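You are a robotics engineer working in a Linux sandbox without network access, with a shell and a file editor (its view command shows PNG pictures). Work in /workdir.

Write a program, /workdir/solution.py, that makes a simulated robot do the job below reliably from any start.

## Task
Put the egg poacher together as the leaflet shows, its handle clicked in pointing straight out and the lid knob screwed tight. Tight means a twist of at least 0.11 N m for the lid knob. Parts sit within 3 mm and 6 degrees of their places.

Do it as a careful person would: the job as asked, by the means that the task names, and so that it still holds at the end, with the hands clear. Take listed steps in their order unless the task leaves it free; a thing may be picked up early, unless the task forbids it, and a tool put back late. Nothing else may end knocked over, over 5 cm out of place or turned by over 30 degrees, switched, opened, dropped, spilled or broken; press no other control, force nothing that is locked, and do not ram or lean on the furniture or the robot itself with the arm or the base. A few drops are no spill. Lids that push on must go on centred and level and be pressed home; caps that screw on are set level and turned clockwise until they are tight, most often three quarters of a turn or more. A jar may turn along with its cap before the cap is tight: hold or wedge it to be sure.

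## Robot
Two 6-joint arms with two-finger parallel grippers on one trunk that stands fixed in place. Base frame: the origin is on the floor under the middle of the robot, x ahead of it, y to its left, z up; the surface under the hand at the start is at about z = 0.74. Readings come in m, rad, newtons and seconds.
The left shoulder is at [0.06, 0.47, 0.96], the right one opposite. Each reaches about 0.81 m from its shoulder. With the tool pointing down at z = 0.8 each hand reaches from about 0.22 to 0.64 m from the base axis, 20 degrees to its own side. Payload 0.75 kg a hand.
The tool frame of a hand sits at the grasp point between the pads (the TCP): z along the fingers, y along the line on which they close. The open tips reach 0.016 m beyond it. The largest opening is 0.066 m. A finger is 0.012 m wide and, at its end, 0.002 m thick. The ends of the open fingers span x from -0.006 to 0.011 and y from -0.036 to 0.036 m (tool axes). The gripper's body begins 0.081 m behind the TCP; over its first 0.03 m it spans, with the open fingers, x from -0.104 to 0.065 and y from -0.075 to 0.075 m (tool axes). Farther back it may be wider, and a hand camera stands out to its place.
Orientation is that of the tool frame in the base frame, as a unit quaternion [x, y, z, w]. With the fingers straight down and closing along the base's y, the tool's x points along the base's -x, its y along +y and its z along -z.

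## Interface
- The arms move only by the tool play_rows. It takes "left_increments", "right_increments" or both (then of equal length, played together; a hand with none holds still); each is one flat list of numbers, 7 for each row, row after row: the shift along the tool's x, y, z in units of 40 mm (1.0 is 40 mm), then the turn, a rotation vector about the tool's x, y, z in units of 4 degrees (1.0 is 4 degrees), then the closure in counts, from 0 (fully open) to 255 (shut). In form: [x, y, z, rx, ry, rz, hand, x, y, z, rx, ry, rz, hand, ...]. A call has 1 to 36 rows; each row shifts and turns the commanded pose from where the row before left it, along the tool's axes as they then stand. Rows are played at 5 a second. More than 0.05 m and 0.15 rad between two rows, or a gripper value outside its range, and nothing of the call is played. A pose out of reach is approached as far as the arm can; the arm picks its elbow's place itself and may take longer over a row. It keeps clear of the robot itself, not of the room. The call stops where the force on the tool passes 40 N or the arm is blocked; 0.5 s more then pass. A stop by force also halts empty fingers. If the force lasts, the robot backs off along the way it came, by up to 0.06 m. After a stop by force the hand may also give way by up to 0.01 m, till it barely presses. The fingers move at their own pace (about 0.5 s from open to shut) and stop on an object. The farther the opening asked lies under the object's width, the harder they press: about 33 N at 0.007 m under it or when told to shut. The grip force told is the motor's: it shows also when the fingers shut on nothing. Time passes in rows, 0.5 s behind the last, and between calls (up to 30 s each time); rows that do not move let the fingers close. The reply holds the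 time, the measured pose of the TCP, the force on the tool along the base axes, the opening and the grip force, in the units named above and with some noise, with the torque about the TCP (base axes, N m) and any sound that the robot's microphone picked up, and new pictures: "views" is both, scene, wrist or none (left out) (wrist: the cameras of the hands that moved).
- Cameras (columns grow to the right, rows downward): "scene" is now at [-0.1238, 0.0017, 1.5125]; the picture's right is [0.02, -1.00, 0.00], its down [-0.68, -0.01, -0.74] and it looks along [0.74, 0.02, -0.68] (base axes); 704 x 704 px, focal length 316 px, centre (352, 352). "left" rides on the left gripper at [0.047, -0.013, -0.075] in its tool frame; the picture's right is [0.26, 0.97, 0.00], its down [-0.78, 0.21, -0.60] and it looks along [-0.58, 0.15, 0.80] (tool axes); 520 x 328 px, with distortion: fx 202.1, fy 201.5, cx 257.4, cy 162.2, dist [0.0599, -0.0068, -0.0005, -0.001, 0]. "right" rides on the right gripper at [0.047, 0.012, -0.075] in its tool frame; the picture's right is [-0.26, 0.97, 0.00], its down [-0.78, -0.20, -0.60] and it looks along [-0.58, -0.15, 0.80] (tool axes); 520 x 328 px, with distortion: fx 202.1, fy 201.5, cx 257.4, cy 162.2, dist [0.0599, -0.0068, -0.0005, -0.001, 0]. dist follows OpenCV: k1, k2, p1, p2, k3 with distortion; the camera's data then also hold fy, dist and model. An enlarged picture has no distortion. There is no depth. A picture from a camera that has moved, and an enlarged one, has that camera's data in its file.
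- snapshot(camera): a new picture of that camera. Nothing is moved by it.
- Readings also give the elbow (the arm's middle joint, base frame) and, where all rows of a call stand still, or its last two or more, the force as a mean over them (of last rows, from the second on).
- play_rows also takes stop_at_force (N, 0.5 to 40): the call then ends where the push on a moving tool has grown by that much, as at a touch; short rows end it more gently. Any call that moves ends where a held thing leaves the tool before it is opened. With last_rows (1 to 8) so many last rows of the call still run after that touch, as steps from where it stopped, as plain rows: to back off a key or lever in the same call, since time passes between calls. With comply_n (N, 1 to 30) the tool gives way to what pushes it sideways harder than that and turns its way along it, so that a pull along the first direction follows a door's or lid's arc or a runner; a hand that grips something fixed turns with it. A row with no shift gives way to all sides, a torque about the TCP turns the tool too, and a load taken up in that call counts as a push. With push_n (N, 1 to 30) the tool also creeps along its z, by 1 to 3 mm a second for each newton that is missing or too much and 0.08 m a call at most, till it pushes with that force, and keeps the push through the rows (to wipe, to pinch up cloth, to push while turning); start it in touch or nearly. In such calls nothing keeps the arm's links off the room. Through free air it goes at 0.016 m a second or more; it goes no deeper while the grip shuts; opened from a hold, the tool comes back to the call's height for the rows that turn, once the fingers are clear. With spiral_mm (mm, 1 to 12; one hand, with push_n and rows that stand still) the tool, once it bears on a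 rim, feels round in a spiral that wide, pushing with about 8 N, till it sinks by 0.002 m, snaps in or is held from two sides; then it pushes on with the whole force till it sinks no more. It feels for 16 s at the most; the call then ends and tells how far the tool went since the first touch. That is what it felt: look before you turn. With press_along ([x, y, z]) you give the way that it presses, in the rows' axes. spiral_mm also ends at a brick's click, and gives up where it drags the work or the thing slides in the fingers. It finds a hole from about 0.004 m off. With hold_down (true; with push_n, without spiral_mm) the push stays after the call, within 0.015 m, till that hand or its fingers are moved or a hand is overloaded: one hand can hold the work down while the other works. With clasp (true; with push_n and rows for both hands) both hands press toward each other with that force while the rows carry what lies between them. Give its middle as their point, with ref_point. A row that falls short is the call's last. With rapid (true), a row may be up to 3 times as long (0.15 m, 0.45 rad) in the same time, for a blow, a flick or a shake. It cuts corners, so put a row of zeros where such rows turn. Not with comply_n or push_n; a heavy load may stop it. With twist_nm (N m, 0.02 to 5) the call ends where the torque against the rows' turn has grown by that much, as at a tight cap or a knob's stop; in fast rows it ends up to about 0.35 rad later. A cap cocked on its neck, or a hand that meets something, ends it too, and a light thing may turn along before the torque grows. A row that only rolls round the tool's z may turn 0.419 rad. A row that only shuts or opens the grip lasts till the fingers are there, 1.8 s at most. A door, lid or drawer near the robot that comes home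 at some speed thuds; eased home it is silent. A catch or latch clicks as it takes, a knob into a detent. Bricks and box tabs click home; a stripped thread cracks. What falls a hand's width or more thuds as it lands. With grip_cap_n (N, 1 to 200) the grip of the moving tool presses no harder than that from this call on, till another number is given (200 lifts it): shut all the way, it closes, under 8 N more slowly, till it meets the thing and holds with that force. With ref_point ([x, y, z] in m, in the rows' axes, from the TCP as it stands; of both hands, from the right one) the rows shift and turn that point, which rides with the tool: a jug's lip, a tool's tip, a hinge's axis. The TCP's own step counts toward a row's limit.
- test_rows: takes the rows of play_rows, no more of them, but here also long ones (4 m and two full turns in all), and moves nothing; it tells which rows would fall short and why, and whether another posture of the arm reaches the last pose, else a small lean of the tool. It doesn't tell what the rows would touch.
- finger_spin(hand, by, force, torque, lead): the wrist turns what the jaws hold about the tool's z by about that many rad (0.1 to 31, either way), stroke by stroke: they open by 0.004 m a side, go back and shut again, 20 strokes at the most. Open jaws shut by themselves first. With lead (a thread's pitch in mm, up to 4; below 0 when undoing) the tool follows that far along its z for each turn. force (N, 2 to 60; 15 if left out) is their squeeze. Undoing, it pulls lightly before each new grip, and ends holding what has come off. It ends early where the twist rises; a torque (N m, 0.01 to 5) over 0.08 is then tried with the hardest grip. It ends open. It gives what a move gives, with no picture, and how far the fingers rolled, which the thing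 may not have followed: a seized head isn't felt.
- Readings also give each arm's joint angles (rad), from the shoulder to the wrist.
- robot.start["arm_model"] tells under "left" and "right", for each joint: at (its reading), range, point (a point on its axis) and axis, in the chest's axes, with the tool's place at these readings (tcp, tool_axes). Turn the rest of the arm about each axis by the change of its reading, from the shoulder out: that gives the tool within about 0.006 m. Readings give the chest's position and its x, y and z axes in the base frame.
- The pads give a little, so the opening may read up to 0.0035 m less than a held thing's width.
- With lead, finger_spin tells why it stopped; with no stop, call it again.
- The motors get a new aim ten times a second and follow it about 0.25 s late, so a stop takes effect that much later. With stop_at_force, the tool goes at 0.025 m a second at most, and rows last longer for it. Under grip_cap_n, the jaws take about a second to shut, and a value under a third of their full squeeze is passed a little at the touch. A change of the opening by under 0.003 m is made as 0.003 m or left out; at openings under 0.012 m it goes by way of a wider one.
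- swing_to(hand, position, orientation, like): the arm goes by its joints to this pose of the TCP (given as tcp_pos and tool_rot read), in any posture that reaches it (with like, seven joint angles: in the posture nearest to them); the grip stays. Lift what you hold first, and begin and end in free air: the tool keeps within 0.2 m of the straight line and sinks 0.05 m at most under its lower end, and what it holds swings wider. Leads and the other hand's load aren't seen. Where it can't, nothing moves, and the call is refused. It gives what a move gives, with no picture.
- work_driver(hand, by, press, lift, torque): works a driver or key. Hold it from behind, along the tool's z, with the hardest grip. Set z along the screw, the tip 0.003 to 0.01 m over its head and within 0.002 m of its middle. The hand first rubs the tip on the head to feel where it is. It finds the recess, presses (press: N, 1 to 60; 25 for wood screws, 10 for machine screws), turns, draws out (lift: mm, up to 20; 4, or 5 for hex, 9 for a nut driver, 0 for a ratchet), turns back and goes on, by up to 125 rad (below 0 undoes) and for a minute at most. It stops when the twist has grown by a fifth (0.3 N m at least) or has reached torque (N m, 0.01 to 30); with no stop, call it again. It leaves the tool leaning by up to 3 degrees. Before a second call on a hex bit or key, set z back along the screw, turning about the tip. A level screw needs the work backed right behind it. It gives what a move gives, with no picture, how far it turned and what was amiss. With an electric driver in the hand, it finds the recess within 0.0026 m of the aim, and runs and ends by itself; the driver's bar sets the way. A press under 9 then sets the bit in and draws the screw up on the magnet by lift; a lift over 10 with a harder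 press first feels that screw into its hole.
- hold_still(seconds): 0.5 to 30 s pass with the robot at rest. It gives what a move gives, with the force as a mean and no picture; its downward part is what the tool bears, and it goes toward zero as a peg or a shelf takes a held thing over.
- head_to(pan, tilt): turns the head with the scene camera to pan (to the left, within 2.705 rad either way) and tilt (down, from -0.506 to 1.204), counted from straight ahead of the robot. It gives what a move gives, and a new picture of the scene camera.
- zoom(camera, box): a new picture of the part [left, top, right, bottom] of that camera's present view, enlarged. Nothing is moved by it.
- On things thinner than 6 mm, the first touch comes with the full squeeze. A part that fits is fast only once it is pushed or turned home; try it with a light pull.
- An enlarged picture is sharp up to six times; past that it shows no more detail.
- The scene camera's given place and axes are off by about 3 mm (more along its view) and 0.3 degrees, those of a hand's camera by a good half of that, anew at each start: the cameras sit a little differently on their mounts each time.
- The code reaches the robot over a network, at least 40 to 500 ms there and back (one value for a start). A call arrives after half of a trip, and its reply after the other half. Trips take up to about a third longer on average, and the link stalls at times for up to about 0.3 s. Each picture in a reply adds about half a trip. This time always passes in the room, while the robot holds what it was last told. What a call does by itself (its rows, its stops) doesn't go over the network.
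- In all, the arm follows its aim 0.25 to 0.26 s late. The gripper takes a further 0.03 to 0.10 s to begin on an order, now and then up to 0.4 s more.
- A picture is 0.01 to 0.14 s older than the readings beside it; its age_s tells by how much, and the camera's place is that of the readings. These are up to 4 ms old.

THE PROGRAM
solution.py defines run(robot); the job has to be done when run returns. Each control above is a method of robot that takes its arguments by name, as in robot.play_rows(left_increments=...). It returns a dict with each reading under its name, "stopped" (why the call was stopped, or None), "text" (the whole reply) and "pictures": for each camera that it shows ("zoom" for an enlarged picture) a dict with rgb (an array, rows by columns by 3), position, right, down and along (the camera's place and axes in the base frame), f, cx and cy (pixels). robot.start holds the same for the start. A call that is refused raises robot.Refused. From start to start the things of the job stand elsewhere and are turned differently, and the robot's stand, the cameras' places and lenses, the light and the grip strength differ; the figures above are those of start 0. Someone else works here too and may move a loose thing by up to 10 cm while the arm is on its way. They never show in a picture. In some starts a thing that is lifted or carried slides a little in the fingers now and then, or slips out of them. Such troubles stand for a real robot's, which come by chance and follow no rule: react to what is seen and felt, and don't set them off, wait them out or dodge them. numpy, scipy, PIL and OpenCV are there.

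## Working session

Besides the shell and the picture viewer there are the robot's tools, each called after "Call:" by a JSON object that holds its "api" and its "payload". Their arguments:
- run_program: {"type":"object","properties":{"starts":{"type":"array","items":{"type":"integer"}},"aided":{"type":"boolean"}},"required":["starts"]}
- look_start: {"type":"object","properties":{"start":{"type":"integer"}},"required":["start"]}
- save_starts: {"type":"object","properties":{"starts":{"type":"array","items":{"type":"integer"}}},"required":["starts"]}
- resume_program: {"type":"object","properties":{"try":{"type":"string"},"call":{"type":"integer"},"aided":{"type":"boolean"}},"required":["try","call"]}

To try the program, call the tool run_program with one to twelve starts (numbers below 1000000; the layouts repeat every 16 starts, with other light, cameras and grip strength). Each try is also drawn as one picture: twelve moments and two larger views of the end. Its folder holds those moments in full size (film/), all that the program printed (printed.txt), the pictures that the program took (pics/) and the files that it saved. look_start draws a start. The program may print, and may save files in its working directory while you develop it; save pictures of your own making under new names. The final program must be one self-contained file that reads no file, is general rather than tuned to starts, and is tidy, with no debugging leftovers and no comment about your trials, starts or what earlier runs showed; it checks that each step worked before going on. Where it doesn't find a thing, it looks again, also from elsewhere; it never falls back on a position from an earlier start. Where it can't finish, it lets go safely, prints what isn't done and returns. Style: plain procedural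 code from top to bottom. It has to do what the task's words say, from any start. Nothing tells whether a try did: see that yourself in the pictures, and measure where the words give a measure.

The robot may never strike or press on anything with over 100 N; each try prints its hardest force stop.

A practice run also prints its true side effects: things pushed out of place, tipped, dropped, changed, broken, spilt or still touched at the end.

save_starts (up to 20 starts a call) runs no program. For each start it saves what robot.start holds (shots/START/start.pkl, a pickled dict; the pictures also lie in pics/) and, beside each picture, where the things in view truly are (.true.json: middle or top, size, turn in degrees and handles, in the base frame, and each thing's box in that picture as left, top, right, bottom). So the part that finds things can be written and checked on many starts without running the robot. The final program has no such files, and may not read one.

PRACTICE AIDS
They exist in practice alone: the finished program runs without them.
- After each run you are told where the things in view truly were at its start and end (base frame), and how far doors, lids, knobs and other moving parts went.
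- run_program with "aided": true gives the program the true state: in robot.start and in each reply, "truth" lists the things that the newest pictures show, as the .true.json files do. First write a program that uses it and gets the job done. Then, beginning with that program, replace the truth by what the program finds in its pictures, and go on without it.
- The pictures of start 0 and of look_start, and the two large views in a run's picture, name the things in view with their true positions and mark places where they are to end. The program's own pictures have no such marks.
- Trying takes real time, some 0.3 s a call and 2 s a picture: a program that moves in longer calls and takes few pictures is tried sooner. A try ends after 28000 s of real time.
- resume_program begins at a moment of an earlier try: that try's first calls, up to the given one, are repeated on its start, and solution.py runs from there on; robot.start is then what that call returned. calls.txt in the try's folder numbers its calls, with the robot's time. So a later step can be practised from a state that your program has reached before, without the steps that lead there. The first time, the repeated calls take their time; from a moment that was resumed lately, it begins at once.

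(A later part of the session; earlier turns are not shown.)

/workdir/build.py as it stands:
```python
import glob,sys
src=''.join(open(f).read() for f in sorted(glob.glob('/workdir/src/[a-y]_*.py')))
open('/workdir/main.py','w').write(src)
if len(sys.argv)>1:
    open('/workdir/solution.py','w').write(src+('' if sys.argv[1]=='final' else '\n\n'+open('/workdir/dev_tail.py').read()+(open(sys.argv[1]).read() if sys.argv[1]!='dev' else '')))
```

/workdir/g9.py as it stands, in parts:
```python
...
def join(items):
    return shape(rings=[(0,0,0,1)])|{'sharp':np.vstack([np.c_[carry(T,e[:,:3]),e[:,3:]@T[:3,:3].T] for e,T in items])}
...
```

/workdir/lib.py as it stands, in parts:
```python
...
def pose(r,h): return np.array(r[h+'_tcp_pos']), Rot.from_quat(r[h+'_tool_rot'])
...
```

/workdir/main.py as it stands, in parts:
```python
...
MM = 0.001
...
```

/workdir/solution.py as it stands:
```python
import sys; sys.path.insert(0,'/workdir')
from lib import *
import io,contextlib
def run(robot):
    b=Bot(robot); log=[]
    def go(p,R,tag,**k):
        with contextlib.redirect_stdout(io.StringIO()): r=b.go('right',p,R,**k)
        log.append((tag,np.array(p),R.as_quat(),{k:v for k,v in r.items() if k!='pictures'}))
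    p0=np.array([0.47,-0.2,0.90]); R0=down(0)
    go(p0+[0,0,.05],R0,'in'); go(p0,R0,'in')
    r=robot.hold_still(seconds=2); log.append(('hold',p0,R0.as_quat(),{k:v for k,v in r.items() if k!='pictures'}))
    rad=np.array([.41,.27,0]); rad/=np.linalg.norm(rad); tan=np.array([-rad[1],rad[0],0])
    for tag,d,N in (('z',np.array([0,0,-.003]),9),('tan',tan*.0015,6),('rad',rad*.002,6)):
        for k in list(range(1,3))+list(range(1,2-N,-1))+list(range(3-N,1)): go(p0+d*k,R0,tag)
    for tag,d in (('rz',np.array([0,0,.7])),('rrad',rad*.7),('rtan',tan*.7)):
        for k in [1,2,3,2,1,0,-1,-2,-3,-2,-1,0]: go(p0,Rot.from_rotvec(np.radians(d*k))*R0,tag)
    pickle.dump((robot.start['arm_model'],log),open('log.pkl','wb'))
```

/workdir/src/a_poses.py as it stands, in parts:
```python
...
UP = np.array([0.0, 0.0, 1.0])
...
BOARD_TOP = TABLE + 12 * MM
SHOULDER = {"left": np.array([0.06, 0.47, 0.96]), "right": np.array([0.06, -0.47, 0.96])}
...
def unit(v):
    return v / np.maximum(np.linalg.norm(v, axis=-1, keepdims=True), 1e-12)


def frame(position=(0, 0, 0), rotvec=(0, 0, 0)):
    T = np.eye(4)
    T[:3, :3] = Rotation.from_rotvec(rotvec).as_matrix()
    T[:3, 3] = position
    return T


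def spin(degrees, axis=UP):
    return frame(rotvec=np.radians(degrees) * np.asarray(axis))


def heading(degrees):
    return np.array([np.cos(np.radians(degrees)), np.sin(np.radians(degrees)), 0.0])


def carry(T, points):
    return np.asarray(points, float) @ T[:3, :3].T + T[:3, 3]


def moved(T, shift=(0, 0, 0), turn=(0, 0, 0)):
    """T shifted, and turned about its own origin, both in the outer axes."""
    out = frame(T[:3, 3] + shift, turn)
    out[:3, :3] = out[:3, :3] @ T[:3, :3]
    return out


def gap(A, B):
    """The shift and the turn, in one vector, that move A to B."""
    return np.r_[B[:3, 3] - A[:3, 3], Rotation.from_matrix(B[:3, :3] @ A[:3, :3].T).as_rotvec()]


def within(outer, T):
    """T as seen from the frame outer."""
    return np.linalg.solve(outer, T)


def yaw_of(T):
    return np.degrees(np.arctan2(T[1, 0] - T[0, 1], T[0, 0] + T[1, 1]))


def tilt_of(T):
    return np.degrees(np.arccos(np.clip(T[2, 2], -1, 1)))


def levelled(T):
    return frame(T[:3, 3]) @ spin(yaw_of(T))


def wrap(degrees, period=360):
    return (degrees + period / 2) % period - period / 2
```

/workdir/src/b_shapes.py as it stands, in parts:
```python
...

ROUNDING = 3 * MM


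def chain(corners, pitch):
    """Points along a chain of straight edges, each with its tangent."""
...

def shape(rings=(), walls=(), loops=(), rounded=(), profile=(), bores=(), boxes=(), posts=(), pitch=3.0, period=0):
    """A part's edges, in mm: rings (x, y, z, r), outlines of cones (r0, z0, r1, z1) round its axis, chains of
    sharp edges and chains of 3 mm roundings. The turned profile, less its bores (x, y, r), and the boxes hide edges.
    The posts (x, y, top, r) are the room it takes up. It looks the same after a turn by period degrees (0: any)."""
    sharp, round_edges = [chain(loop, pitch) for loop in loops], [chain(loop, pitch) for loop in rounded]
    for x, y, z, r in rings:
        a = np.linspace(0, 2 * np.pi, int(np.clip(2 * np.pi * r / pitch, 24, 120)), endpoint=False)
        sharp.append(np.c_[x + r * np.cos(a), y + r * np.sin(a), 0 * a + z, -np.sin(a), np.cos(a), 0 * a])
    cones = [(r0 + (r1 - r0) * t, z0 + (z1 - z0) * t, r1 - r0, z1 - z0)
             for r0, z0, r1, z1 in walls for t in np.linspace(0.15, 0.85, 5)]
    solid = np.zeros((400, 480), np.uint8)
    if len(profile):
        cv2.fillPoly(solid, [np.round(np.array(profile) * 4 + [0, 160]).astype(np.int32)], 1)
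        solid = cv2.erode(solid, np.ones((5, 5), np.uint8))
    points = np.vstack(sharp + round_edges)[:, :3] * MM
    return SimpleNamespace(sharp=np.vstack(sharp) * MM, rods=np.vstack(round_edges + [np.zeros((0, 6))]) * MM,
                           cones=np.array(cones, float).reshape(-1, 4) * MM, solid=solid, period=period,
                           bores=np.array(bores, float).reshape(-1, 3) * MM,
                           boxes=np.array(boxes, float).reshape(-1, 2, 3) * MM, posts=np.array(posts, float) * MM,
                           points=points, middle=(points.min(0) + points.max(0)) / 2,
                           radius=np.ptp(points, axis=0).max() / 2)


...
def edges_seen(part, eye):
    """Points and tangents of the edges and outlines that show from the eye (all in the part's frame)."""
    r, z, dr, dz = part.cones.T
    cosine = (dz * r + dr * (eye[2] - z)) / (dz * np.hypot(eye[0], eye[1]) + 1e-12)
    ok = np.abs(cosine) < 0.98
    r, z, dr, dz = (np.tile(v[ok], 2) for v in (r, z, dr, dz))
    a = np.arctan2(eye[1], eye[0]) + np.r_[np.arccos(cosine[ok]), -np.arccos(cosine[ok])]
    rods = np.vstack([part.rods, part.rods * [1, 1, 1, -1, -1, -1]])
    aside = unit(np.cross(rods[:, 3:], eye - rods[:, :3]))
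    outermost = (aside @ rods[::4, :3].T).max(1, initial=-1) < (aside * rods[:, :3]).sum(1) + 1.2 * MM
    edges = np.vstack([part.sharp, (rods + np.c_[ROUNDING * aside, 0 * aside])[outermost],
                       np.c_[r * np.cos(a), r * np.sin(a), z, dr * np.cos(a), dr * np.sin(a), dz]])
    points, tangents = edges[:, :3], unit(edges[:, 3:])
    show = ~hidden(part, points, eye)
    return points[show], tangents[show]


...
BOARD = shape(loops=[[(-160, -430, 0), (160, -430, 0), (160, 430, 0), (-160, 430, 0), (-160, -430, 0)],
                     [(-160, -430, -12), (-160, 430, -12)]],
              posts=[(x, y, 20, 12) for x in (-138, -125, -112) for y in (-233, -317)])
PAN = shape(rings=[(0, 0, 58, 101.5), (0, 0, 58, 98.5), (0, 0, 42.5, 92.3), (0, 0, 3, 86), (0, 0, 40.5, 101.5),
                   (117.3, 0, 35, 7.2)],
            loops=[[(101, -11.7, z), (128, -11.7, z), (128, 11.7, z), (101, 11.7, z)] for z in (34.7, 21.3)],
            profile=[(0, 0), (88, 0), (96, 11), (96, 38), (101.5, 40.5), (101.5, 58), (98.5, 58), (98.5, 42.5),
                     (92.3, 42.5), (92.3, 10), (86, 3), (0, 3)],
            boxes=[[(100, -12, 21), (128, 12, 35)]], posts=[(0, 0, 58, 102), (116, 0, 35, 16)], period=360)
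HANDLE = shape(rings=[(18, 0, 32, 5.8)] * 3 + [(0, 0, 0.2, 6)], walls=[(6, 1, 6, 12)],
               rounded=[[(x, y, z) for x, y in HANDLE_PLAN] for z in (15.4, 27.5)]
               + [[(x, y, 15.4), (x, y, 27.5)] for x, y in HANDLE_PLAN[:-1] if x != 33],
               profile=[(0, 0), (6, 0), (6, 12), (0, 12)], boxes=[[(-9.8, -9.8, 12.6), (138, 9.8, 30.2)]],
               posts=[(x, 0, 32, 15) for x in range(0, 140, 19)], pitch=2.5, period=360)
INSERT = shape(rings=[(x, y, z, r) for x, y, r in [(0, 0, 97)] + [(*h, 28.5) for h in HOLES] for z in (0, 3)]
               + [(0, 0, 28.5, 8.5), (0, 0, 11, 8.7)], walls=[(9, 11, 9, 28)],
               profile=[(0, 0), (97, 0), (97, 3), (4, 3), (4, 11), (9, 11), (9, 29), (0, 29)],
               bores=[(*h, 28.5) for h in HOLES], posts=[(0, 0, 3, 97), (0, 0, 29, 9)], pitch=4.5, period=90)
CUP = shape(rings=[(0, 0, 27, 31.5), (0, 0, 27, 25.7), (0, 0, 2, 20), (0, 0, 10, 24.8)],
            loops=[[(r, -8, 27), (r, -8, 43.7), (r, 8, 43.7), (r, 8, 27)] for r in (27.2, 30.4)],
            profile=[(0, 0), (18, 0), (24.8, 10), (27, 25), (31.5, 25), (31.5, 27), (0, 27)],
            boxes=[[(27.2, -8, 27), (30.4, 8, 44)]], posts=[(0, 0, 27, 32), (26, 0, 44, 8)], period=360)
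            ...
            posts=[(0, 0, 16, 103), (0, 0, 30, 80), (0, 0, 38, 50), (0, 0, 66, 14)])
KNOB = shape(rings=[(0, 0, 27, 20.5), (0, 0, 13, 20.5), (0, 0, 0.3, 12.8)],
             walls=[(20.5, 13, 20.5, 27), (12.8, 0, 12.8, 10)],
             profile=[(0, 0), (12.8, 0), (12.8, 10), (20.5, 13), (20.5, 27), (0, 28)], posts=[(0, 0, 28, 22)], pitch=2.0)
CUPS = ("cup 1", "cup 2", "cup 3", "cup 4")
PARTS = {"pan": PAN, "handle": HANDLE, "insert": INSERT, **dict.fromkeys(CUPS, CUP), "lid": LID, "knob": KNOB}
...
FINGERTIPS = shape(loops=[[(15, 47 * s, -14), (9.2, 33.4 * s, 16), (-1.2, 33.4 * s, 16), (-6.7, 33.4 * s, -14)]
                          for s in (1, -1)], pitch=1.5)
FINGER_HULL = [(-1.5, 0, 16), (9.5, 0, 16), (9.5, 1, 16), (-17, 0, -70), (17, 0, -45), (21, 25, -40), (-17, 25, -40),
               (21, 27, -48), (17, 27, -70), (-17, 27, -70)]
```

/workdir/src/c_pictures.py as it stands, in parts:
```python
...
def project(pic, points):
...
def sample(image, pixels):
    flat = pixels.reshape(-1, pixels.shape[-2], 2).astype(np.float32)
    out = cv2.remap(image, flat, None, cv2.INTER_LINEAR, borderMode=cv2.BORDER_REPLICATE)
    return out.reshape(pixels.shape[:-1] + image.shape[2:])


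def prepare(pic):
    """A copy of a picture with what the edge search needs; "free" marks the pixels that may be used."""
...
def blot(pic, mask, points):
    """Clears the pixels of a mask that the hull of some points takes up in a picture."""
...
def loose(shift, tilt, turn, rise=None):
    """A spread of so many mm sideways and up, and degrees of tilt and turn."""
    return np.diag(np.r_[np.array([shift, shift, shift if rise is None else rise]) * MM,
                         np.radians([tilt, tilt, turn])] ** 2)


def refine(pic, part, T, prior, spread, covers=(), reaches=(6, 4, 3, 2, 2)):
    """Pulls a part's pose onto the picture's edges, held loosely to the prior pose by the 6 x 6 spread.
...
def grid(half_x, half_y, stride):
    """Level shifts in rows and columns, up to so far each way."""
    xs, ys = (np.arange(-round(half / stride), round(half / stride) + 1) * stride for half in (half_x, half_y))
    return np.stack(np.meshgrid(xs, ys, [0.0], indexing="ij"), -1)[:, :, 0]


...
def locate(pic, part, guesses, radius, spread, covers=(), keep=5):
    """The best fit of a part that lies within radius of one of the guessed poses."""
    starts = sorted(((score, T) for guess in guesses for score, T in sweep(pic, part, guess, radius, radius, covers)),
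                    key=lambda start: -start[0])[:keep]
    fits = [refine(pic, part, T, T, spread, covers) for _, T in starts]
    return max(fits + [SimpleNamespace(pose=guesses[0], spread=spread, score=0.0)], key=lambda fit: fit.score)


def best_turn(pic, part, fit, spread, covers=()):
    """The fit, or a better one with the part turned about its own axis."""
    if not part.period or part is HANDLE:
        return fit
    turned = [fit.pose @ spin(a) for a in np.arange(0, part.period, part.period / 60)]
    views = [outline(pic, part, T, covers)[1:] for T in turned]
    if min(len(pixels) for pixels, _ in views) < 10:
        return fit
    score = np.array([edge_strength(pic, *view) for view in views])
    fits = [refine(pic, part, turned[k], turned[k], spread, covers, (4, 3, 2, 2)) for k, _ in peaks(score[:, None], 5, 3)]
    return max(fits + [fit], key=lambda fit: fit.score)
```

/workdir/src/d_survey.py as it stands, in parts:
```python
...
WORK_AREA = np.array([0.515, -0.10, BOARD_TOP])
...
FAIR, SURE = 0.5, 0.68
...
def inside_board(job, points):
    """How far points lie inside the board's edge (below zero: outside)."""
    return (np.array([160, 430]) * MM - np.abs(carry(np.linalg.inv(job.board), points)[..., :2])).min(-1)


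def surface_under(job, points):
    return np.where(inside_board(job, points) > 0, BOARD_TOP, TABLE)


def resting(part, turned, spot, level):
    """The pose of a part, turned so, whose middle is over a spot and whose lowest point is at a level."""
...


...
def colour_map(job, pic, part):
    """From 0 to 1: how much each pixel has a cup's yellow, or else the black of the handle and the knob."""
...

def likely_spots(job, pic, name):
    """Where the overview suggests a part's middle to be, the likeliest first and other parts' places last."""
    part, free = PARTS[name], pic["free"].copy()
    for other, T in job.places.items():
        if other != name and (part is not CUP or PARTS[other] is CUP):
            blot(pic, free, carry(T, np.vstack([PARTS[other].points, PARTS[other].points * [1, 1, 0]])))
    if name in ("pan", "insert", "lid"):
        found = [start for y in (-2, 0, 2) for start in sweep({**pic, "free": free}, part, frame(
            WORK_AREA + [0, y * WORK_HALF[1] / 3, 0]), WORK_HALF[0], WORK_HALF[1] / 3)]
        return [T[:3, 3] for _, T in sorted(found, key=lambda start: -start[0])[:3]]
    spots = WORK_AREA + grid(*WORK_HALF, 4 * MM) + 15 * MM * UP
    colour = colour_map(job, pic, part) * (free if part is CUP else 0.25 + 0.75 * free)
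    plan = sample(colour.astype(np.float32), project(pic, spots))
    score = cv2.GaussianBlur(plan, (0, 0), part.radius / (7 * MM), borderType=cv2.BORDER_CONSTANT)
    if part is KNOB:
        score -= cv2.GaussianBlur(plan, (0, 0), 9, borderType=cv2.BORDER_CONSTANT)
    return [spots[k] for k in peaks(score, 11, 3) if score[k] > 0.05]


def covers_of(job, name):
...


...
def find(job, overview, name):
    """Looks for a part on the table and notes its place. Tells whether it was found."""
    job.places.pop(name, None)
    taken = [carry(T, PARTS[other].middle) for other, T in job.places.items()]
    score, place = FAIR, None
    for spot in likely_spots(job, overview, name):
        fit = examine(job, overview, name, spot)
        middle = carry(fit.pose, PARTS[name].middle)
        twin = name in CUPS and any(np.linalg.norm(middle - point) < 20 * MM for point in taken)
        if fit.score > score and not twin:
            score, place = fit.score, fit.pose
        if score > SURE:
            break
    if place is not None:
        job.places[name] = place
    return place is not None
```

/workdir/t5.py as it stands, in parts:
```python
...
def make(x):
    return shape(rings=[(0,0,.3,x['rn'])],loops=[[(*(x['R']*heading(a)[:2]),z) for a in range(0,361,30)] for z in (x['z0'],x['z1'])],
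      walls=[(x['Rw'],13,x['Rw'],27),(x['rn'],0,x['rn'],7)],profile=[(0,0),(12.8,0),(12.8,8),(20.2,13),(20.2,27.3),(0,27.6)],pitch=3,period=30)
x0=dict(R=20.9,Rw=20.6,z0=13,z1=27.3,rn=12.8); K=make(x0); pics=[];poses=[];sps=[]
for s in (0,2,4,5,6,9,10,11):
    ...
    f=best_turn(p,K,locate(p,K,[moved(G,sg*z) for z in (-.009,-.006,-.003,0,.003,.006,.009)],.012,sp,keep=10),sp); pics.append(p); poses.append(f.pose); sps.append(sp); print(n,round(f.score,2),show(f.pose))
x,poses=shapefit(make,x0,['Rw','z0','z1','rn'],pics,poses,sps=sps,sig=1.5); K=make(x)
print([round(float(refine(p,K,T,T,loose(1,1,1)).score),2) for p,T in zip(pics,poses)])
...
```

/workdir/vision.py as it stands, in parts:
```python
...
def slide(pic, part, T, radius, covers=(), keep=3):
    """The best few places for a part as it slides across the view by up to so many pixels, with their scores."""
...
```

View /workdir/pics/m.png

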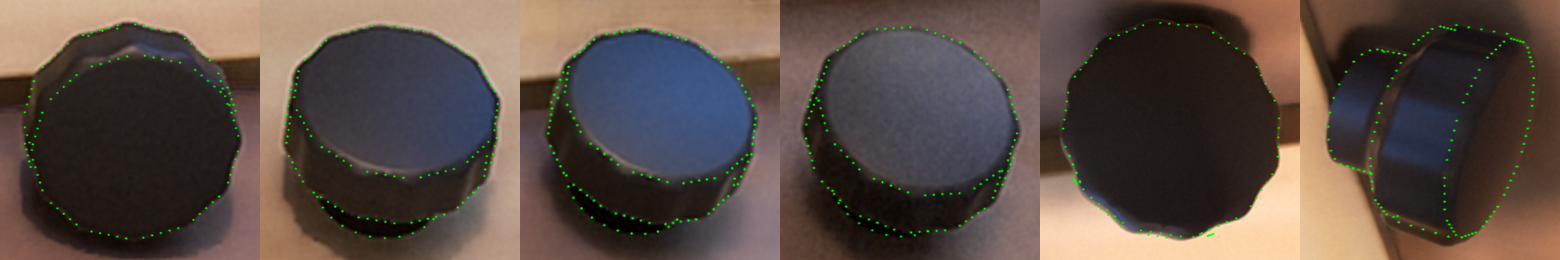

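```bash
cd /workdir; python3 - <<'E'
s=open('src/b_shapes.py').read()
s=s.replace("ROUNDING = 3 * MM\n\n\n","")
s=s.replace("ROUNDING * aside","part.rounding * aside").replace("+ 1.2 * MM\n    edges","+ 0.4 * part.rounding\n    edges").replace("rods[::4, :3]","part.rods[:, :3]")
s=s.replace("def shape(rings=(), walls=(), loops=(), rounded=(), profile=(), bores=(), boxes=(), posts=(), pitch=3.0, period=0):","def shape(rings=(), walls=(), loops=(), rounded=(), rounding=3.0, profile=(), bores=(), boxes=(), posts=(), pitch=3.0,\n          period=0):")
s=s.replace("solid=solid, period=period,","solid=solid, period=period,\n                           rounding=rounding * MM,")
s=s.replace("sharp edges and chains of 3 mm roundings.","sharp edges, and chains of rounded ones, which show as the outline only.\n   ")
open('src/b_shapes.py','w').write(s)
s=open('t5.py').read()
s=s.replace("rings=[(0,0,.3,x['rn'])],loops=","rings=[(0,0,.3,x['rn']),(0,0,27.8,x['rt'])],rounding=1,rounded=")
s=s.replace("x0=dict(R=20.9,Rw=20.6,z0=13,z1=27.3,rn=12.8)","x0=dict(R=20,Rw=20.8,z0=13.5,z1=25.5,rn=13,rt=18.7)").replace("['Rw','z0','z1','rn']","['Rw','z0','z1','rn','rt']").replace("(20.2,13),(20.2,27.3),(0,27.6)","(20,13),(20,26),(18.5,27.8),(0,27.8)")
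open('t5.py','w').write(s)
E
python3 build.py; python3 t5.py
```

```text
0 0.67 p [ 376.8 -237.9  751. ] yaw -3.8 tilt 55.1 axis [-46.4   7.6] 5.0
2 0.72 p [ 503.1 -244.4  752.8] yaw 26.8 tilt 0.1 axis [ 0.1 -0. ] 27.0
4 0.71 p [ 339.7 -390.9  742.3] yaw -0.2 tilt 0.2 axis [-0.1  0.1] 29.0
5 0.71 p [ 429.3 -424.4  742. ] yaw 19.9 tilt 0.2 axis [-0.2  0.1] 18.0
6 0.66 p [ 368.  -272.7  741.7] yaw 10.9 tilt 0.1 axis [-0.1 -0. ] 13.0
9 0.69 p [ 341.8 -305.7  741.2] yaw 20.2 tilt 0.0 axis [-0. -0.] 14.0
10 0.74 p [ 414.  -139.1  752.8] yaw 38.4 tilt 0.2 axis [ 0.2 -0. ] 8.0
11 0.68 p [ 341.5 -253.7  740.7] yaw 8.6 tilt 0.1 axis [ 0.  -0.1] 8.0
knob_a 0.5 p [ 381.9 -242.7  756.4] yaw -7.1 tilt 57.6 axis [-47.7   8. ]
knob_b 0.5 p [ 387.6 -244.1  757. ] yaw 14.4 tilt 56.7 axis [-47.2   8. ]
{'Rw': '21.04±0.07', 'z0': '13.86±0.16', 'z1': '25.83±0.14', 'rn': '13.11±0.10', 'rt': '19.26±0.07'}
[0.69, 0.78, 0.8, 0.79, 0.73, 0.74, 0.8, 0.77, 0.51, 0.48]
```

View /workdir/pics/m.png

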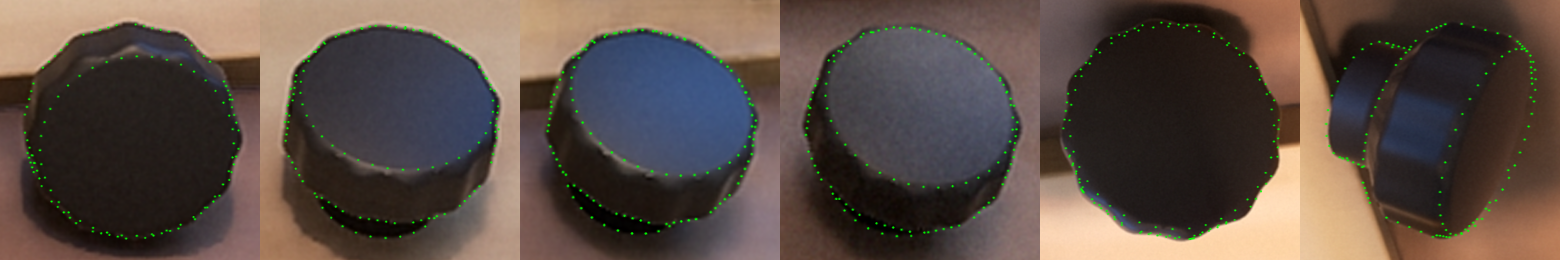

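```bash
cd /workdir; python3 - <<'E'
s=open('src/b_shapes.py').read()
a=s.index("KNOB = shape("); b=s.index("CUPS = ")
s=s[:a]+'''KNOB = shape(rings=[(0, 0, 0.3, 13), (0, 0, 27.8, 19.2)], walls=[(20.9, 13, 20.9, 27), (13, 0, 13, 7)],
             rounded=[[(*20 * heading(a)[:2], z) for a in range(0, 361, 30)] for z in (13.8, 25.8)], rounding=1,
             profile=[(0, 0), (13, 0), (13, 8), (20, 13), (20, 26), (18.5, 27.8), (0, 27.8)],
             posts=[(0, 0, 28, 22)], period=30)
'''+s[b:]
open('src/b_shapes.py','w').write(s)
s=open('src/c_pictures.py').read()
s=s.replace("np.arange(0, part.period, part.period / 60)","np.arange(0, part.period, 2 + part.period / 90)")
open('src/c_pictures.py','w').write(s)
s=open('src/d_survey.py').read()
s=s.replace('''        if fit.score > score and not twin:
            score, place = fit.score, fit.pose''','''        if fit.score > score and not twin and has_its_colour(job, overview, PARTS[name], fit.pose):
            score, place = fit.score, fit.pose''')
s=s.replace('''        job.places[name] = place
''','''        job.places[name] = levelled(place) if tilt_of(place) < 1 + 0.2 / PARTS[name].radius else place
''')
s=s.replace('''def likely_spots(''','''def has_its_colour(job, pic, part, T):
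    if part.radius > 90 * MM:
        return True
    inner = carry(T, 0.7 * part.points + 0.3 * part.middle)
    return sample(colour_map(job, pic, part).astype(np.float32), project(pic, inner)).mean() > 0.45


def likely_spots(''')
open('src/d_survey.py','w').write(s)
E
cat > src/e_arms.py <<'E'


# ---------------------------------------------------------------- the arms

DOWN = spin(180, [0, 1, 0])
REACH = 0.592
OPEN = 66 * MM
PARKED = {"left": frame([0.22, 0.55, 1.05]) @ DOWN, "right": frame([0.22, -0.58, 1.05]) @ DOWN}


class Mishap(Exception):
    """A step has not gone as it should."""


def act(job, control, **arguments):
    job.now = getattr(job.robot, control)(**arguments)
    return job.now


def read_pose(job, hand):
    return frame(job.now[hand + "_tcp_pos"], Rotation.from_quat(job.now[hand + "_tool_rot"]).as_rotvec())


def arm_of(hand, T):
    """From the shoulder to the wrist, for one or many poses of the tool."""
    return T[..., :3, 3] - 0.2 * T[..., :3, 2] - SHOULDER[hand]


def bearing(hand, T):
    arm = arm_of(hand, T)
    return np.degrees(np.arctan2(arm[..., 1], arm[..., 0]))


def roll_of(hand, T):
    """About how far the wrist's last joint is turned, in degrees."""
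    return wrap(bearing(hand, T) - yaw_of(T @ DOWN))


def lean_axes(hand, T):
    """The two axes round which the hand leans from where it is read: the wrist's hinge and the forearm."""
    arm = arm_of(hand, T)
    out, length = heading(bearing(hand, T)), np.linalg.norm(arm)
    slope = np.arcsin(arm[2] / length) - np.arccos(min(length / 0.606, 1))
    return np.c_[np.cross(UP, out), np.cos(slope) * out + np.sin(slope) * UP]


def true_pose(job, hand, read):
    return moved(read, turn=lean_axes(hand, read) @ job.lean[hand])


def tool(job, hand):
    return true_pose(job, hand, read_pose(job, hand))


def within_reach(hand, T):
    """A pose of the tool, leant outward as far as the arm needs to get there."""
    for _ in range(80):
        if np.linalg.norm(arm_of(hand, T)) <= REACH:
            break
        T = moved(T, turn=np.radians(0.5) * unit(np.cross(T[:3, 2], arm_of(hand, T))))
    return T


def to_read(job, hand, T):
    """What the readings say when the tool truly is at T."""
    return within_reach(hand, moved(T, turn=-lean_axes(hand, T) @ job.lean[hand]))


def play(job, hand, steps, **options):
    """Plays steps (shift and turn in the tool's axes) with the hand's present grip."""
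    grip = round(255 * (1 - job.opening[hand] / OPEN))
    rows = [[*step[:3] / 0.04, *np.degrees(step[3:]) / 4, grip] for step in np.array(steps, float)]
    for first in range(0, len(rows), 36):
        flat = [float(value) for row in rows[first:first + 36] for value in row]
        if act(job, "play_rows", views="none", **{hand + "_increments": flat}, **options)["stopped"]:
            return job.now["stopped"]
    return None


def follow(job, hand, goals, pace=25 * MM):
    """Moves the tool from where it is along straight lines through some poses."""
    at, steps = read_pose(job, hand), []
    for goal in goals:
        start, end = at, to_read(job, hand, goal)
        twist = yaw_of(within(start, end))
        unwound = roll_of(hand, end) - roll_of(hand, start) - wrap(bearing(hand, end) - bearing(hand, start))
        twist += 360 * round((unwound - twist) / 360)
        swing = gap(np.eye(4), within(start, end) @ spin(-twist))[3:]
        shift = end[:3, 3] - start[:3, 3]
        count = 1 + int(max(np.linalg.norm(shift) / pace, np.hypot(np.linalg.norm(swing), np.radians(twist)) / 0.11))
        for share in np.arange(1, count + 1) / count:
            T = moved(start @ frame(rotvec=share * swing) @ spin(share * twist), share * shift)
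            steps.append(gap(np.eye(4), within(at, T)))
            at = T
    stopped = play(job, hand, steps + [np.zeros(6)])
    if stopped:
        raise Mishap(f"the {hand} hand was stopped: {stopped}")


def set_fingers(job, hand, opening):
    job.opening[hand] = min(opening, OPEN)
    play(job, hand, np.zeros((4, 6)))
    return job.now[hand + "_opening"]


def rise(job, hand, height):
    follow(job, hand, [moved(tool(job, hand), height * UP)], 12 * MM)


def lower(job, hand, goal, way=UP, close=0.6 * MM):
    """Comes down onto a pose along a line in shrinking steps, each of which puts right what the soft joints have
    left aside. Gives up where something bears the tool. Tells how far short of the pose it ends."""
    lag, height = 0.0, gap(goal, tool(job, hand))[:3] @ way
    for _ in range(12):
        error = gap(to_read(job, hand, goal), read_pose(job, hand))
        aside = np.linalg.norm(error[:3] - height * way) + 0.04 * np.linalg.norm(error[3:])
        if height < close and aside < 1.5 * close or lag > 22 * MM:
            break
        left = 0.4 * height if height > 2.5 * MM or aside > 1.5 * close else 0.0
        follow(job, hand, [moved(goal, max(left, 0) * way)], 10 * MM)
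        asked, before, height = height - left, height, gap(goal, tool(job, hand))[:3] @ way
        lag = 0.0 if before - height > 0.5 * asked else lag + asked - (before - height)
    return height


def posts_at(part, T):
    """The room that a part takes up at a pose, as upright posts (x, y, top, r) in the base frame."""
    tops, feet = carry(T, part.posts[:, :3]), carry(T, part.posts[:, :3] * [1, 1, 0])
    top = np.maximum(tops[:, 2], feet[:, 2]) + part.posts[:, 3] * np.sin(np.radians(tilt_of(T)))
    return np.c_[(tops + feet)[:, :2] / 2, top, part.posts[:, 3]]


def posts_round(job, *but):
    """The posts of everything on the table but some parts."""
    return np.vstack([posts_at(BOARD, job.board)]
                     + [posts_at(PARTS[name], T) for name, T in job.places.items() if name not in but])


def travel(job, hand, goal, pace=25 * MM):
    """Takes the tool, and what it holds, up, across and down to a pose, just clear of all that stands on the way."""
    here, name = tool(job, hand), job.held[hand]
    load = np.vstack([FINGERTIPS.points] + ([carry(job.grasp[hand], PARTS[name].points)] if name else []))
    hang = max(-(load @ T[2, :3]).min() for T in (here, goal))
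    posts, line = posts_round(job, name), np.linspace(here[:2, 3], goal[:2, 3], 20)
    apart = np.linalg.norm(posts[:, None, :2] - line, axis=2).min(1) - posts[:, 3]
    level = posts[apart < 0.06 + np.linalg.norm(load, axis=1).max(), 2].max(initial=BOARD_TOP) + hang + 30 * MM
    follow(job, hand, [moved(T, max(level - T[2, 3], 0) * UP) for T in (here, goal)] + [goal], pace)


def park(job, hand):
    if np.linalg.norm(gap(tool(job, hand), PARKED[hand])[:3]) > 0.04:
        here = tool(job, hand)
        follow(job, hand, [moved(here, max(0.95 - here[2, 3], 0) * UP), PARKED[hand]], 35 * MM)


# ---------------------------------------------------------------- the hands' cameras

def camera_frame(pic):
    axes = np.c_[pic["right"], pic["down"], pic["along"]]
    return frame(pic["position"], Rotation.from_matrix(axes).as_rotvec())


def measure_mount(job, hand, pic):
    """Notes where the camera is said to sit on the hand, and where the open fingertips in its picture show it to."""
    pic, read = prepare(pic), read_pose(job, hand)
    job.mount_told[hand] = within(read, camera_frame(pic))
    tips = locate(pic, FINGERTIPS, [read], 4 * MM, loose(2, 0.15, 0.15))
    job.mount[hand] = within(tips.pose if tips.score > FAIR else read, camera_frame(pic))


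def place_camera(job, hand, pic):
    pic["tool"] = true_pose(job, hand, pic["read"])
    pic["right"], pic["down"], pic["along"], pic["position"] = (pic["tool"] @ job.mount[hand])[:3].T


def hand_picture(job, hand):
    """A picture from a hand's camera, with the camera's and the tool's true poses, and the fingers left out."""
    pic = prepare(job.robot.snapshot(camera=hand)["pictures"][hand])
    pic["read"] = camera_frame(pic) @ np.linalg.inv(job.mount_told[hand])
    place_camera(job, hand, pic)
    for side in (1, -1):
        corners = (np.array(FINGER_HULL) * MM + [0, job.now[hand + "_opening"] / 2, 0]) * [1, side, 1]
        blot(pic, pic["free"], carry(pic["tool"], np.vstack([np.linspace(a, b, 8) for a in corners for b in corners])))
    return pic


def learn_lean(job, hand, pic, fit, known, doubt):
    """Corrects the hand's lean by how a part of known tilt (within doubt, in rad) shows in its picture."""
    axes = lean_axes(hand, pic["read"])[:2]
    spread = job.lean_spread[hand] + np.radians(0.4) ** 2 * np.eye(2)
    gain = spread @ axes.T @ np.linalg.inv(axes @ spread @ axes.T + 4 * fit.spread[3:5, 3:5] + doubt ** 2 * np.eye(2))
    job.lean[hand] = job.lean[hand] + gain @ np.cross(fit.pose[:3, 2], known[:3, 2])[:2]
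    job.lean_spread[hand] = spread - gain @ axes @ spread
    seen = within(pic["tool"], fit.pose)
    place_camera(job, hand, pic)
    return pic["tool"] @ seen


def put(job, name, T):
    """Notes a part's place; all that is assembled goes along with it."""
    if name == "pan" or name in job.seated:
        pan = T @ np.linalg.inv(job.seated.get(name, np.eye(4)))
        job.places.update({"pan": pan, **{other: pan @ seat for other, seat in job.seated.items()}})
    job.places[name] = T


def sight(job, hand, name):
    """Measures a part's place with a hand's camera, which also tells how the hand leans."""
    part, known, covers, pic = PARTS[name], job.places[name], covers_of(job, name), hand_picture(job, hand)
    level, unsure = tilt_of(known) < 0.5, job.lean_spread[hand].trace() > np.radians(2) ** 2
    leans = np.radians(grid(3.5, 3.5, 3.5).reshape(-1, 3)) if unsure else np.zeros((1, 3))
    guesses = [moved(moved(pic["tool"], turn=lean) @ within(pic["tool"], known), up * MM * UP)
               for lean in leans for up in (-8, -4, 0, 4, 8)]
    spread = loose(8, 3 if unsure or not level else 1.5, 4, 4)
    fit = locate(pic, part, guesses, 20 * MM, spread, covers, 16 if unsure else 7)
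    if part.radius < 50 * MM:
        fit = best_turn(pic, part, fit, spread, covers)
    if fit.score < 0.42:
        raise Mishap(f"the {name} is not where it was")
    T = fit.pose
    if part is not HANDLE and part is not KNOB:
        T = learn_lean(job, hand, pic, fit, known, (0.25 if level else 1.5) * MM / part.radius)
    if level:
        T = levelled(refine(pic, part, T, levelled(T), loose(3, 0.15, 3), covers, (3, 2, 2)).pose)
    put(job, name, T)


def sight_load(job, hand):
    """Measures how the held part sits in the fingers. The pads square it up, so it can mainly pivot and slide."""
    name, pic = job.held[hand], hand_picture(job, hand)
    axes, T = pic["tool"][:3, :3], pic["tool"] @ job.grasp[hand]
    pads = carry(pic["tool"], PADS)
    mapping = np.block([[axes, np.cross(axes.T, T[:3, 3] - pads).T], [np.zeros((3, 3)), axes]])
    spread = mapping @ np.diag(np.r_[np.array([2, 0.5, 2]) * MM, np.radians([0.7, 2.5, 1.5])] ** 2) @ mapping.T
    fit = refine(pic, PARTS[name], T, T, spread)
    if fit.score < SURE:
        slid = [pic["tool"] @ frame(PADS + down * MM * UP) @ spin(pivot, [0, 1, 0]) @ frame(-PADS) @ job.grasp[hand]
                for down in (-3, 0, 3, 6) for pivot in range(-30, 31, 5)]
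        other = locate(pic, PARTS[name], slid, 4 * MM, spread)
        fit = other if other.score > fit.score + 0.05 else fit
    if fit.score < 0.35:
        raise Mishap(f"the {name} does not show in the {hand} hand")
    job.grasp[hand] = within(pic["tool"], fit.pose)
E
sed -i 's/^OPEN = 66 \* MM/OPEN = 66 * MM\nPADS = np.array([4, 0, 10]) * MM/' src/e_arms.py
python3 - <<'E'
s=open('/workdir/src/a_poses.py').read()
s=s.replace("np.arctan2(T[1, 0] - T[0, 1], T[0, 0] + T[1, 1])","np.arctan2(T[..., 1, 0] - T[..., 0, 1], T[..., 0, 0] + T[..., 1, 1])").replace("np.clip(T[2, 2], -1, 1)","np.clip(T[..., 2, 2], -1, 1)")
open('/workdir/src/a_poses.py','w').write(s)
E
cat > src/f_plans.py <<'E'


# ---------------------------------------------------------------- choosing grips and places

HANDLE_SEAT = frame(np.array([117.3, 0, 22.6]) * MM)
GRIPPER = np.array([(x, y, z) for z, xs, ys in [(16, (-2, 10), (0, 2)), (6, (-4, 12), (0, 6)), (-4, (-5, 13), (0, 10)),
                                                (-14, (-7, 4, 15), (0, 14)), (-28, (-12, 3, 18), (0, 20)),
                                                (-42, (-17, 2, 21), (0, 26)), (-81, (-104, -50, 10, 65), (-10, 42))]
                    for x in xs for y in ys]) * MM
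HARD = 25


def grips(name):
    """The ways to take a part: the tool's poses in the part's frame, the part's width there and each way's cost."""
    part, tilts = PARTS[name], range(-10, 46, 5)
    if part is PAN:
        ways = [(100 * heading(a) + 53 * UP, a + turn, tilt, 3, 0)
                for a in range(30, 331, 10) for turn in (90, -90) for tilt in range(0, 31, 10)]
    elif part is HANDLE:
        ways = [((2, 0, 21.5), 180, tilt, 21.4, 0) for tilt in range(-30, 31, 10)]
    elif part is CUP:
        ways = [((28.8, 0, 36.5), a, tilt, 3.2 if a % 180 else 16, 0 if a % 180 else 3)
                for a in (0, 90, 180, 270) for tilt in range(-30, 31, 5)]
    elif part is KNOB:
        ways = [((0, 0, 17), a, tilt, 40.6, 0) for a in range(15, 360, 30) for tilt in (-60, -45, -30, -15, 0, 15, 30)]
    else:
        height, width = (20, 18) if part is INSERT else (47.5, 27.6)
        ways = [((0, 0, height), a, tilt, width, 0) for a in range(0, 360, 15) for tilt in tilts]
    poses = [frame(np.array(point) * MM) @ spin(turn) @ spin(-tilt, [0, 1, 0]) @ DOWN @ frame(-PADS)
             for point, turn, tilt, _, _ in ways]
    return np.array(poses), np.array([way[3] for way in ways]) * MM, np.array([way[4] for way in ways])


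def strain(job, hand, poses, openings, posts):
    """How awkward each pose of the tool is: too far, too near, leaning, twisted or close to things."""
    arm = arm_of(hand, poses) + 35 * MM * UP
    far = np.linalg.norm(arm, axis=-1) + 0.2 * job.lean[hand][0]
    cost = (np.maximum(far - 0.582, 0) / (7 * MM)) ** 2 + (np.maximum(0.2 - np.hypot(*arm.T[:2]).T, 0) / 0.01) ** 2
    roll = np.abs(roll_of(hand, poses))
    cost += ((180 - tilt_of(poses)) / 20) ** 2 + (roll / 150) ** 2 + (np.maximum(roll - 150, 0) / 3) ** 2
    for side in (1, -1):
        hull = (GRIPPER + np.asarray(openings)[..., None, None] * [0, 0.5, 0]) * [1, side, 1]
        points = hull @ np.swapaxes(poses[..., :3, :3], -1, -2) + poses[..., None, :3, 3]
        clear = points[..., 2] - surface_under(job, points)
        for x, y, top, radius in posts:
            beside = np.hypot(points[..., 0] - x, points[..., 1] - y) - radius
            clear = np.minimum(clear, np.maximum(beside, points[..., 2] - top))
        cost += (np.maximum(6 * MM - clear.min(-1), 0) / (1.5 * MM)) ** 2
    return cost


def seats(job, name):
    """The poses in which a part is assembled as the leaflet shows, all equally good."""
    pan = job.places["pan"]
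    if name == "handle":
        return np.array([pan @ HANDLE_SEAT])
    if name == "insert":
        return np.array([pan @ frame(42.5 * MM * UP) @ spin(a) for a in range(0, 360, 90)])
    if name in CUPS:
        holes = [job.places["insert"] @ spin(a) @ frame([52 * MM, 0, -22 * MM]) for a in range(45, 360, 90)]
        filled = [job.places[cup][:3, 3] for cup in CUPS if cup in job.seated and cup != name]
        return np.array([T for T in holes if all(np.linalg.norm(T[:3, 3] - point) > 0.03 for point in filled)])
    base = pan @ frame(51 * MM * UP) if name == "lid" else job.places["lid"] @ frame(54 * MM * UP)
    return np.array([base @ spin(a) for a in range(0, 360, 15)])


def obstacles(job, name, T):
    """The posts that the fingers must keep off when a part is at T. Over the pan, the pan itself is not one."""
    over_pan = "pan" in job.places and np.linalg.norm((T - job.places["pan"])[:2, 3]) < 0.125
    return posts_round(job, name, *(["pan", *job.seated] if over_pan else []))


def choose_grip(job, hand, name, goals, upright=False):
    """The easiest way for a hand to take a part to one of the goals: its cost, the tool's pose in the part's frame,
    the part's width in the fingers and the goal. Upright asks for the tool to be along the part's axis."""
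    poses, widths, costs = grips(name)
    here, openings = job.places[name], widths + 14 * MM
    costs = costs + strain(job, hand, here @ poses, openings, obstacles(job, name, here))
    costs = costs + upright * 100 * (180 - tilt_of(poses))
    best = np.argsort(costs)[:40]
    ends = strain(job, hand, goals[:, None] @ poses[best], openings[best], obstacles(job, name, goals[0]))
    turning = (wrap(yaw_of(goals) - yaw_of(here)) / 120) ** 2
    total = costs[best] + ends + turning[:, None]
    goal, way = np.unravel_index(total.argmin(), total.shape)
    return SimpleNamespace(cost=total.min(), pose=poses[best[way]], width=widths[best[way]], goal=goals[goal])


def room(own, shifts, posts):
    """The least distance in plan between some posts, moved by each of the shifts, and other posts."""
    apart = own[:, None, :2] + shifts[:, None, None, :2] - posts[:, :2]
    return (np.linalg.norm(apart, axis=-1) - own[:, None, 3] - posts[:, 3]).min((1, 2))


def from_shoulder(hand, points):
    return np.linalg.norm((points - SHOULDER[hand])[..., :2], axis=-1)


def cheapest(job, name, cost, room_to):
    """The best of some choices, and the small parts that are in its way. room_to gives each choice's distance to
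    the posts of a thing; a small part in the way adds to the cost, and anything else rules the choice out."""
    cost = cost + 1000 * (room_to("rests", posts_at(BOARD, job.board)) < 8 * MM)
    crowding = {}
    for other, T in job.places.items():
        if other != name and not (name == "pan" and other in job.seated):
            space = room_to(other, posts_at(PARTS[other], T))
            if PARTS[other].radius < 50 * MM and other not in job.seated and PARTS[name].radius > 50 * MM:
                crowding[other] = space < 20 * MM
                cost = cost + 5 * crowding[other]
            else:
                cost = cost + (np.maximum((14 if name == "pan" else 30) * MM - space, 0) / (2 * MM)) ** 2
    best = cost.argmin()
    return best, [other for other in crowding if crowding[other][best]]


def work_spot(job):
    """Where on the board the right hand can work on the pan from above: the pan's pose there, the small parts to
    be cleared away first, and the room to be kept free for it."""
    pan = job.places["pan"]
    shifts = grid(0.25, 0.25, 4 * MM).reshape(-1, 3)
    shifts = shifts[(inside_board(job, pan[:3, 3] + shifts) > 72 * MM) & (from_shoulder("right", pan[:3, 3] + shifts) < 0.56)]
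    body, handle = posts_at(PAN, pan), posts_at(HANDLE, pan @ HANDLE_SEAT)

    def room_to(other, posts):
        way = np.min([room(body, share * shifts, posts) for share in (0.25, 0.5, 0.75, 1)], axis=0)
        return way if other in ("rests", "handle") else np.minimum(way, room(handle, shifts, posts))

    cost = (np.maximum(from_shoulder("right", pan[:3, 3] + shifts) - 0.495, 0) / 0.012) ** 2
    best, crowd = cheapest(job, "pan", cost + 20 * np.linalg.norm(shifts, axis=1), room_to)
    shift = np.r_[shifts[best], 0]
    return moved(pan, shifts[best]), crowd, np.vstack([body + share * shift for share in (0, 0.5, 1)] + [handle + shift])


def free_spot(job, hand, name, kept_free=()):
    """Where a hand can stand a part within the right hand's reach: the part's poses there and the small parts to be
    cleared away first."""
    part, here = PARTS[name], carry(job.places[name], PARTS[name].middle)
    big = part.radius > 50 * MM
    spots = (WORK_AREA + grid(0.24, 0.55, 8 * MM)).reshape(-1, 3)
    edge = inside_board(job, spots)
    spots = spots[((edge > (45 if big else 30) * MM) | (edge < -part.radius - 10 * MM)) & (spots[:, 0] > 0.23 + part.radius)]
    own = np.array([[0, 0, 0, part.radius]])
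    easy, scale = (0.58, 0.04) if big else (0.52, 0.015)
    cost = 8 * np.linalg.norm(spots - here, axis=1)
    for arm in {hand, "right"}:
        far = from_shoulder(arm, spots)
        cost += (np.maximum(far - easy, 0) / scale) ** 2 + (np.maximum(0.28 - far, 0) / 0.01) ** 2
    if len(kept_free):
        cost += (np.maximum(32 * MM - room(own, spots, kept_free), 0) / (2 * MM)) ** 2
    best, crowd = cheapest(job, name, cost, lambda other, posts: room(own, spots, posts))
    level = float(surface_under(job, spots[best]))
    return np.array([resting(part, spin(a), spots[best], level) for a in range(0, 360, 15)]), crowd
E
python3 build.py
cat > t6.py <<'E'
from dv import *
import json,glob
# plan-only simulation from the true layouts
def layout(s):
    P={}; k=0; ts={}
    for f in glob.glob(f'shots/{s}/pics/*.true.json'):
        d=json.load(open(f)); d=d if isinstance(d,list) else d.get('things',d)
        for t in d: ts[(t['name'],tuple(t['centre']))]=t
    for t in ts.values():
        n=t['name'].split()[-1]
        if n=='cup': k+=1; n=f'cup {k}'
        if n in PARTS and n!='pan': P[n]=resting(PARTS[n],spin(t['yaw']),t['centre'],t['centre'][2]-t['size'][2]/2)
    h=carry(P['handle'],HANDLE.middle); b=np.array([h[0]+.125,h[1]+.268,.752]); P['pan']=frame(b+[.04,.045,0])@spin(-90)
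    return frame(b),P
if __name__=='__main__':
  for s in range(16):
    board,P=layout(s); t0=time.time()
    job=SimpleNamespace(board=board,places=P,seated={},lean={'left':np.zeros(2),'right':np.zeros(2)}); log=[]
    def shift(n,keep=()):
        best=None
        for h in('right','left'):
            G,cr=free_spot(job,h,n,keep); g=choose_grip(job,h,n,G)
            if best is None or g.cost<best[1].cost: best=(h,g,cr)
        h,g,cr=best
        if cr: return shift(cr[0],posts_at(PARTS[n],g.goal))
        log.append(f"{n[0]+n[-1]}>{h[0]}({g.goal[0,3]:.2f},{g.goal[1,3]:.2f})c{g.cost:.0f}"); P[n]=g.goal
    for _ in range(6):
        T,cr,keep=work_spot(job)
        if not cr: break
        shift(cr[0],keep)
    g=choose_grip(job,'right','pan',T[None]); log.append(f"PAN({T[0,3]:.3f},{T[1,3]:.3f})r{from_shoulder('right',T[:3,3]):.3f}c{g.cost:.0f}"); P['pan']=T
    for st in ('handle','insert',*['cup']*4,'lid','knob'):
        for _ in range(5):
            gs={n:choose_grip(job,'right',n,seats(job,n),n=='knob') for n in P if n.startswith(st) and n not in job.seated}
            if not gs: break
            n=min(gs,key=lambda n:gs[n].cost); g=gs[n]
            if g.cost<HARD:
                P[n]=g.goal; job.seated[n]=within(P['pan'],g.goal); log.append(f"{n[0]+n[-1]}:{g.cost:.0f}/t{180-tilt_of(g.pose):.0f}"+('T' if abs(g.width-.016)<1e-4 else '')); break
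            shift(n)
    print(s,' '.join(log),f'{time.time()-t0:.0f}s')
E
python3 t6.py
```

```text
0 PAN(0.530,-0.243)r0.522c0 he:4/t20 c1>l(0.28,0.08)c0 it>l(0.48,0.00)c6 it:2/t15 c1:0/t0 c4:0/t0 c3:1/t0 c2>l(0.27,0.00)c0 c2:3/t15 ld:1/t15 kb:0/t0 1s
1 c4>r(0.35,-0.26)c0 PAN(0.470,-0.149)r0.521c2 he:1/t0 it>l(0.48,0.08)c2 it:6/t35 c4:0/t0 c3:2/t0 c2>l(0.28,0.00)c0 c2:1/t0 c1>l(0.27,0.00)c0 c1:4/t10T ld:0/t0 kb:0/t0 1s
2 c3>r(0.30,-0.16)c0 kb>r(0.35,-0.29)c0 PAN(0.466,-0.183)r0.497c0 he:0/t0 it>l(0.51,0.04)c1 it:5/t30 c3:0/t0 c4:1/t0 c1>l(0.27,0.00)c0 c1:1/t5 c2>l(0.28,0.00)c0 c2:0/t0 ld:0/t0 kb:0/t0 1s
3 PAN(0.466,-0.183)r0.497c0 he:0/t0 it>l(0.44,0.04)c2 it:2/t20 c4:1/t0 c3:19/t30 c2>l(0.27,0.00)c0 c2:0/t0 c1>l(0.28,0.00)c0 c1:2/t5 ld:1/t15 kb:0/t0 0s
4 PAN(0.502,-0.241)r0.498c0 he:0/t0 it>l(0.49,0.06)c0 it:5/t30 c4:0/t0 c2:0/t0 c3:1/t0 c1>l(0.28,0.00)c0 c1:1/t0 ld:1/t10 kb:0/t0 0s
5 PAN(0.556,-0.315)r0.520c0 he:1/t0 c3>r(0.29,-0.12)c1 it>l(0.33,0.04)c3 it:0/t5 c3:0/t0 c1:0/t0 c4:4/t10T c2>l(0.28,0.00)c0 c2:0/t0 ld:2/t20 kb:0/t0 1s
6 c3>r(0.31,-0.18)c0 PAN(0.482,-0.153)r0.528c2 he:0/t0 it>l(0.45,0.08)c1 it:4/t25 c3:0/t0 c4:1/t5 c2>l(0.27,0.00)c0 c2:1/t0 c1>l(0.28,0.00)c0 c1:18/t20 ld:0/t5 kb:0/t0 1s
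7 c4>l(0.27,-0.00)c0 kb>r(0.32,-0.16)c0 PAN(0.466,-0.136)r0.526c2 he:1/t0 it>l(0.52,0.09)c0 it:10/t40 c4:1/t0 c3>l(0.27,0.00)c0 c3:1/t0 c2>l(0.28,0.00)c0 c2:1/t0 c1>l(0.28,0.00)c0 c1:6/t10T ld:0/t0 kb:0/t0 1s
8 c4>r(0.35,-0.04)c0 PAN(0.470,-0.149)r0.521c2 he:1/t0 c1>l(0.27,0.02)c0 it>l(0.48,0.08)c0 it:6/t35 c4:0/t0 c1:1/t0 c3:2/t15 c2>l(0.28,0.00)c0 c2:6/t10T ld:0/t0 kb:0/t0 1s
9 c4>r(0.30,-0.12)c0 PAN(0.462,-0.149)r0.514c0 he:0/t0 it>l(0.50,0.08)c1 it:6/t35 c3:0/t0 c4:1/t0 c2:12/t30T c1>l(0.27,0.00)c0 c1:4/t10T ld:0/t0 kb:0/t0 0s
10 kb>r(0.35,-0.13)c0 PAN(0.490,-0.207)r0.504c0 he:0/t0 c4>r(0.28,-0.08)c0 it>l(0.49,0.03)c1 it:3/t25 c4:0/t0 c2:0/t0 c3>l(0.28,0.00)c0 c3:1/t0 c1>l(0.27,0.00)c0 c1:1/t5 ld:2/t20 kb:0/t0 1s
11 c3>r(0.30,-0.01)c0 PAN(0.486,-0.153)r0.531c2 he:0/t0 it>l(0.49,0.08)c0 it:6/t35 c3:0/t0 c4:1/t0 c1:2/t15 c2>l(0.28,0.00)c0 c2:22/t20 ld:0/t5 kb:0/t0 0s
12 kb>r(0.32,-0.21)c0 PAN(0.466,-0.183)r0.497c0 he:0/t0 it>l(0.53,0.04)c2 it:6/t30 c1:0/t0 c3:0/t0 c2>l(0.28,0.00)c0 c2:1/t0 c4>l(0.27,0.00)c0 c4:1/t0 ld:1/t15 kb:0/t0 1s
13 PAN(0.474,-0.195)r0.497c0 he:0/t0 c2>l(0.28,0.08)c0 it>l(0.47,0.07)c0 it:5/t30 c3:0/t0 c4:0/t0 c2:1/t0 c1>l(0.27,0.00)c0 c1:1/t0 ld:0/t0 kb:0/t0 1s
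14 c4>r(0.35,-0.32)c0 PAN(0.490,-0.220)r0.497c0 he:0/t0 it>l(0.45,0.00)c1 it:1/t10 c4:0/t0 c3:1/t0 c2:3/t25 c1>l(0.28,0.00)c0 c1:1/t0 ld:0/t0 kb:0/t0 0s
15 c3>r(0.32,-0.12)c0 PAN(0.466,-0.183)r0.497c0 he:0/t0 c2>l(0.28,-0.02)c0 it>l(0.47,0.05)c2 it:3/t25 c3:0/t0 c2:1/t0 c4:8/t25T c1>l(0.28,-0.02)c0 c1:2/t5 ld:0/t0 kb:1/t0 1s
```

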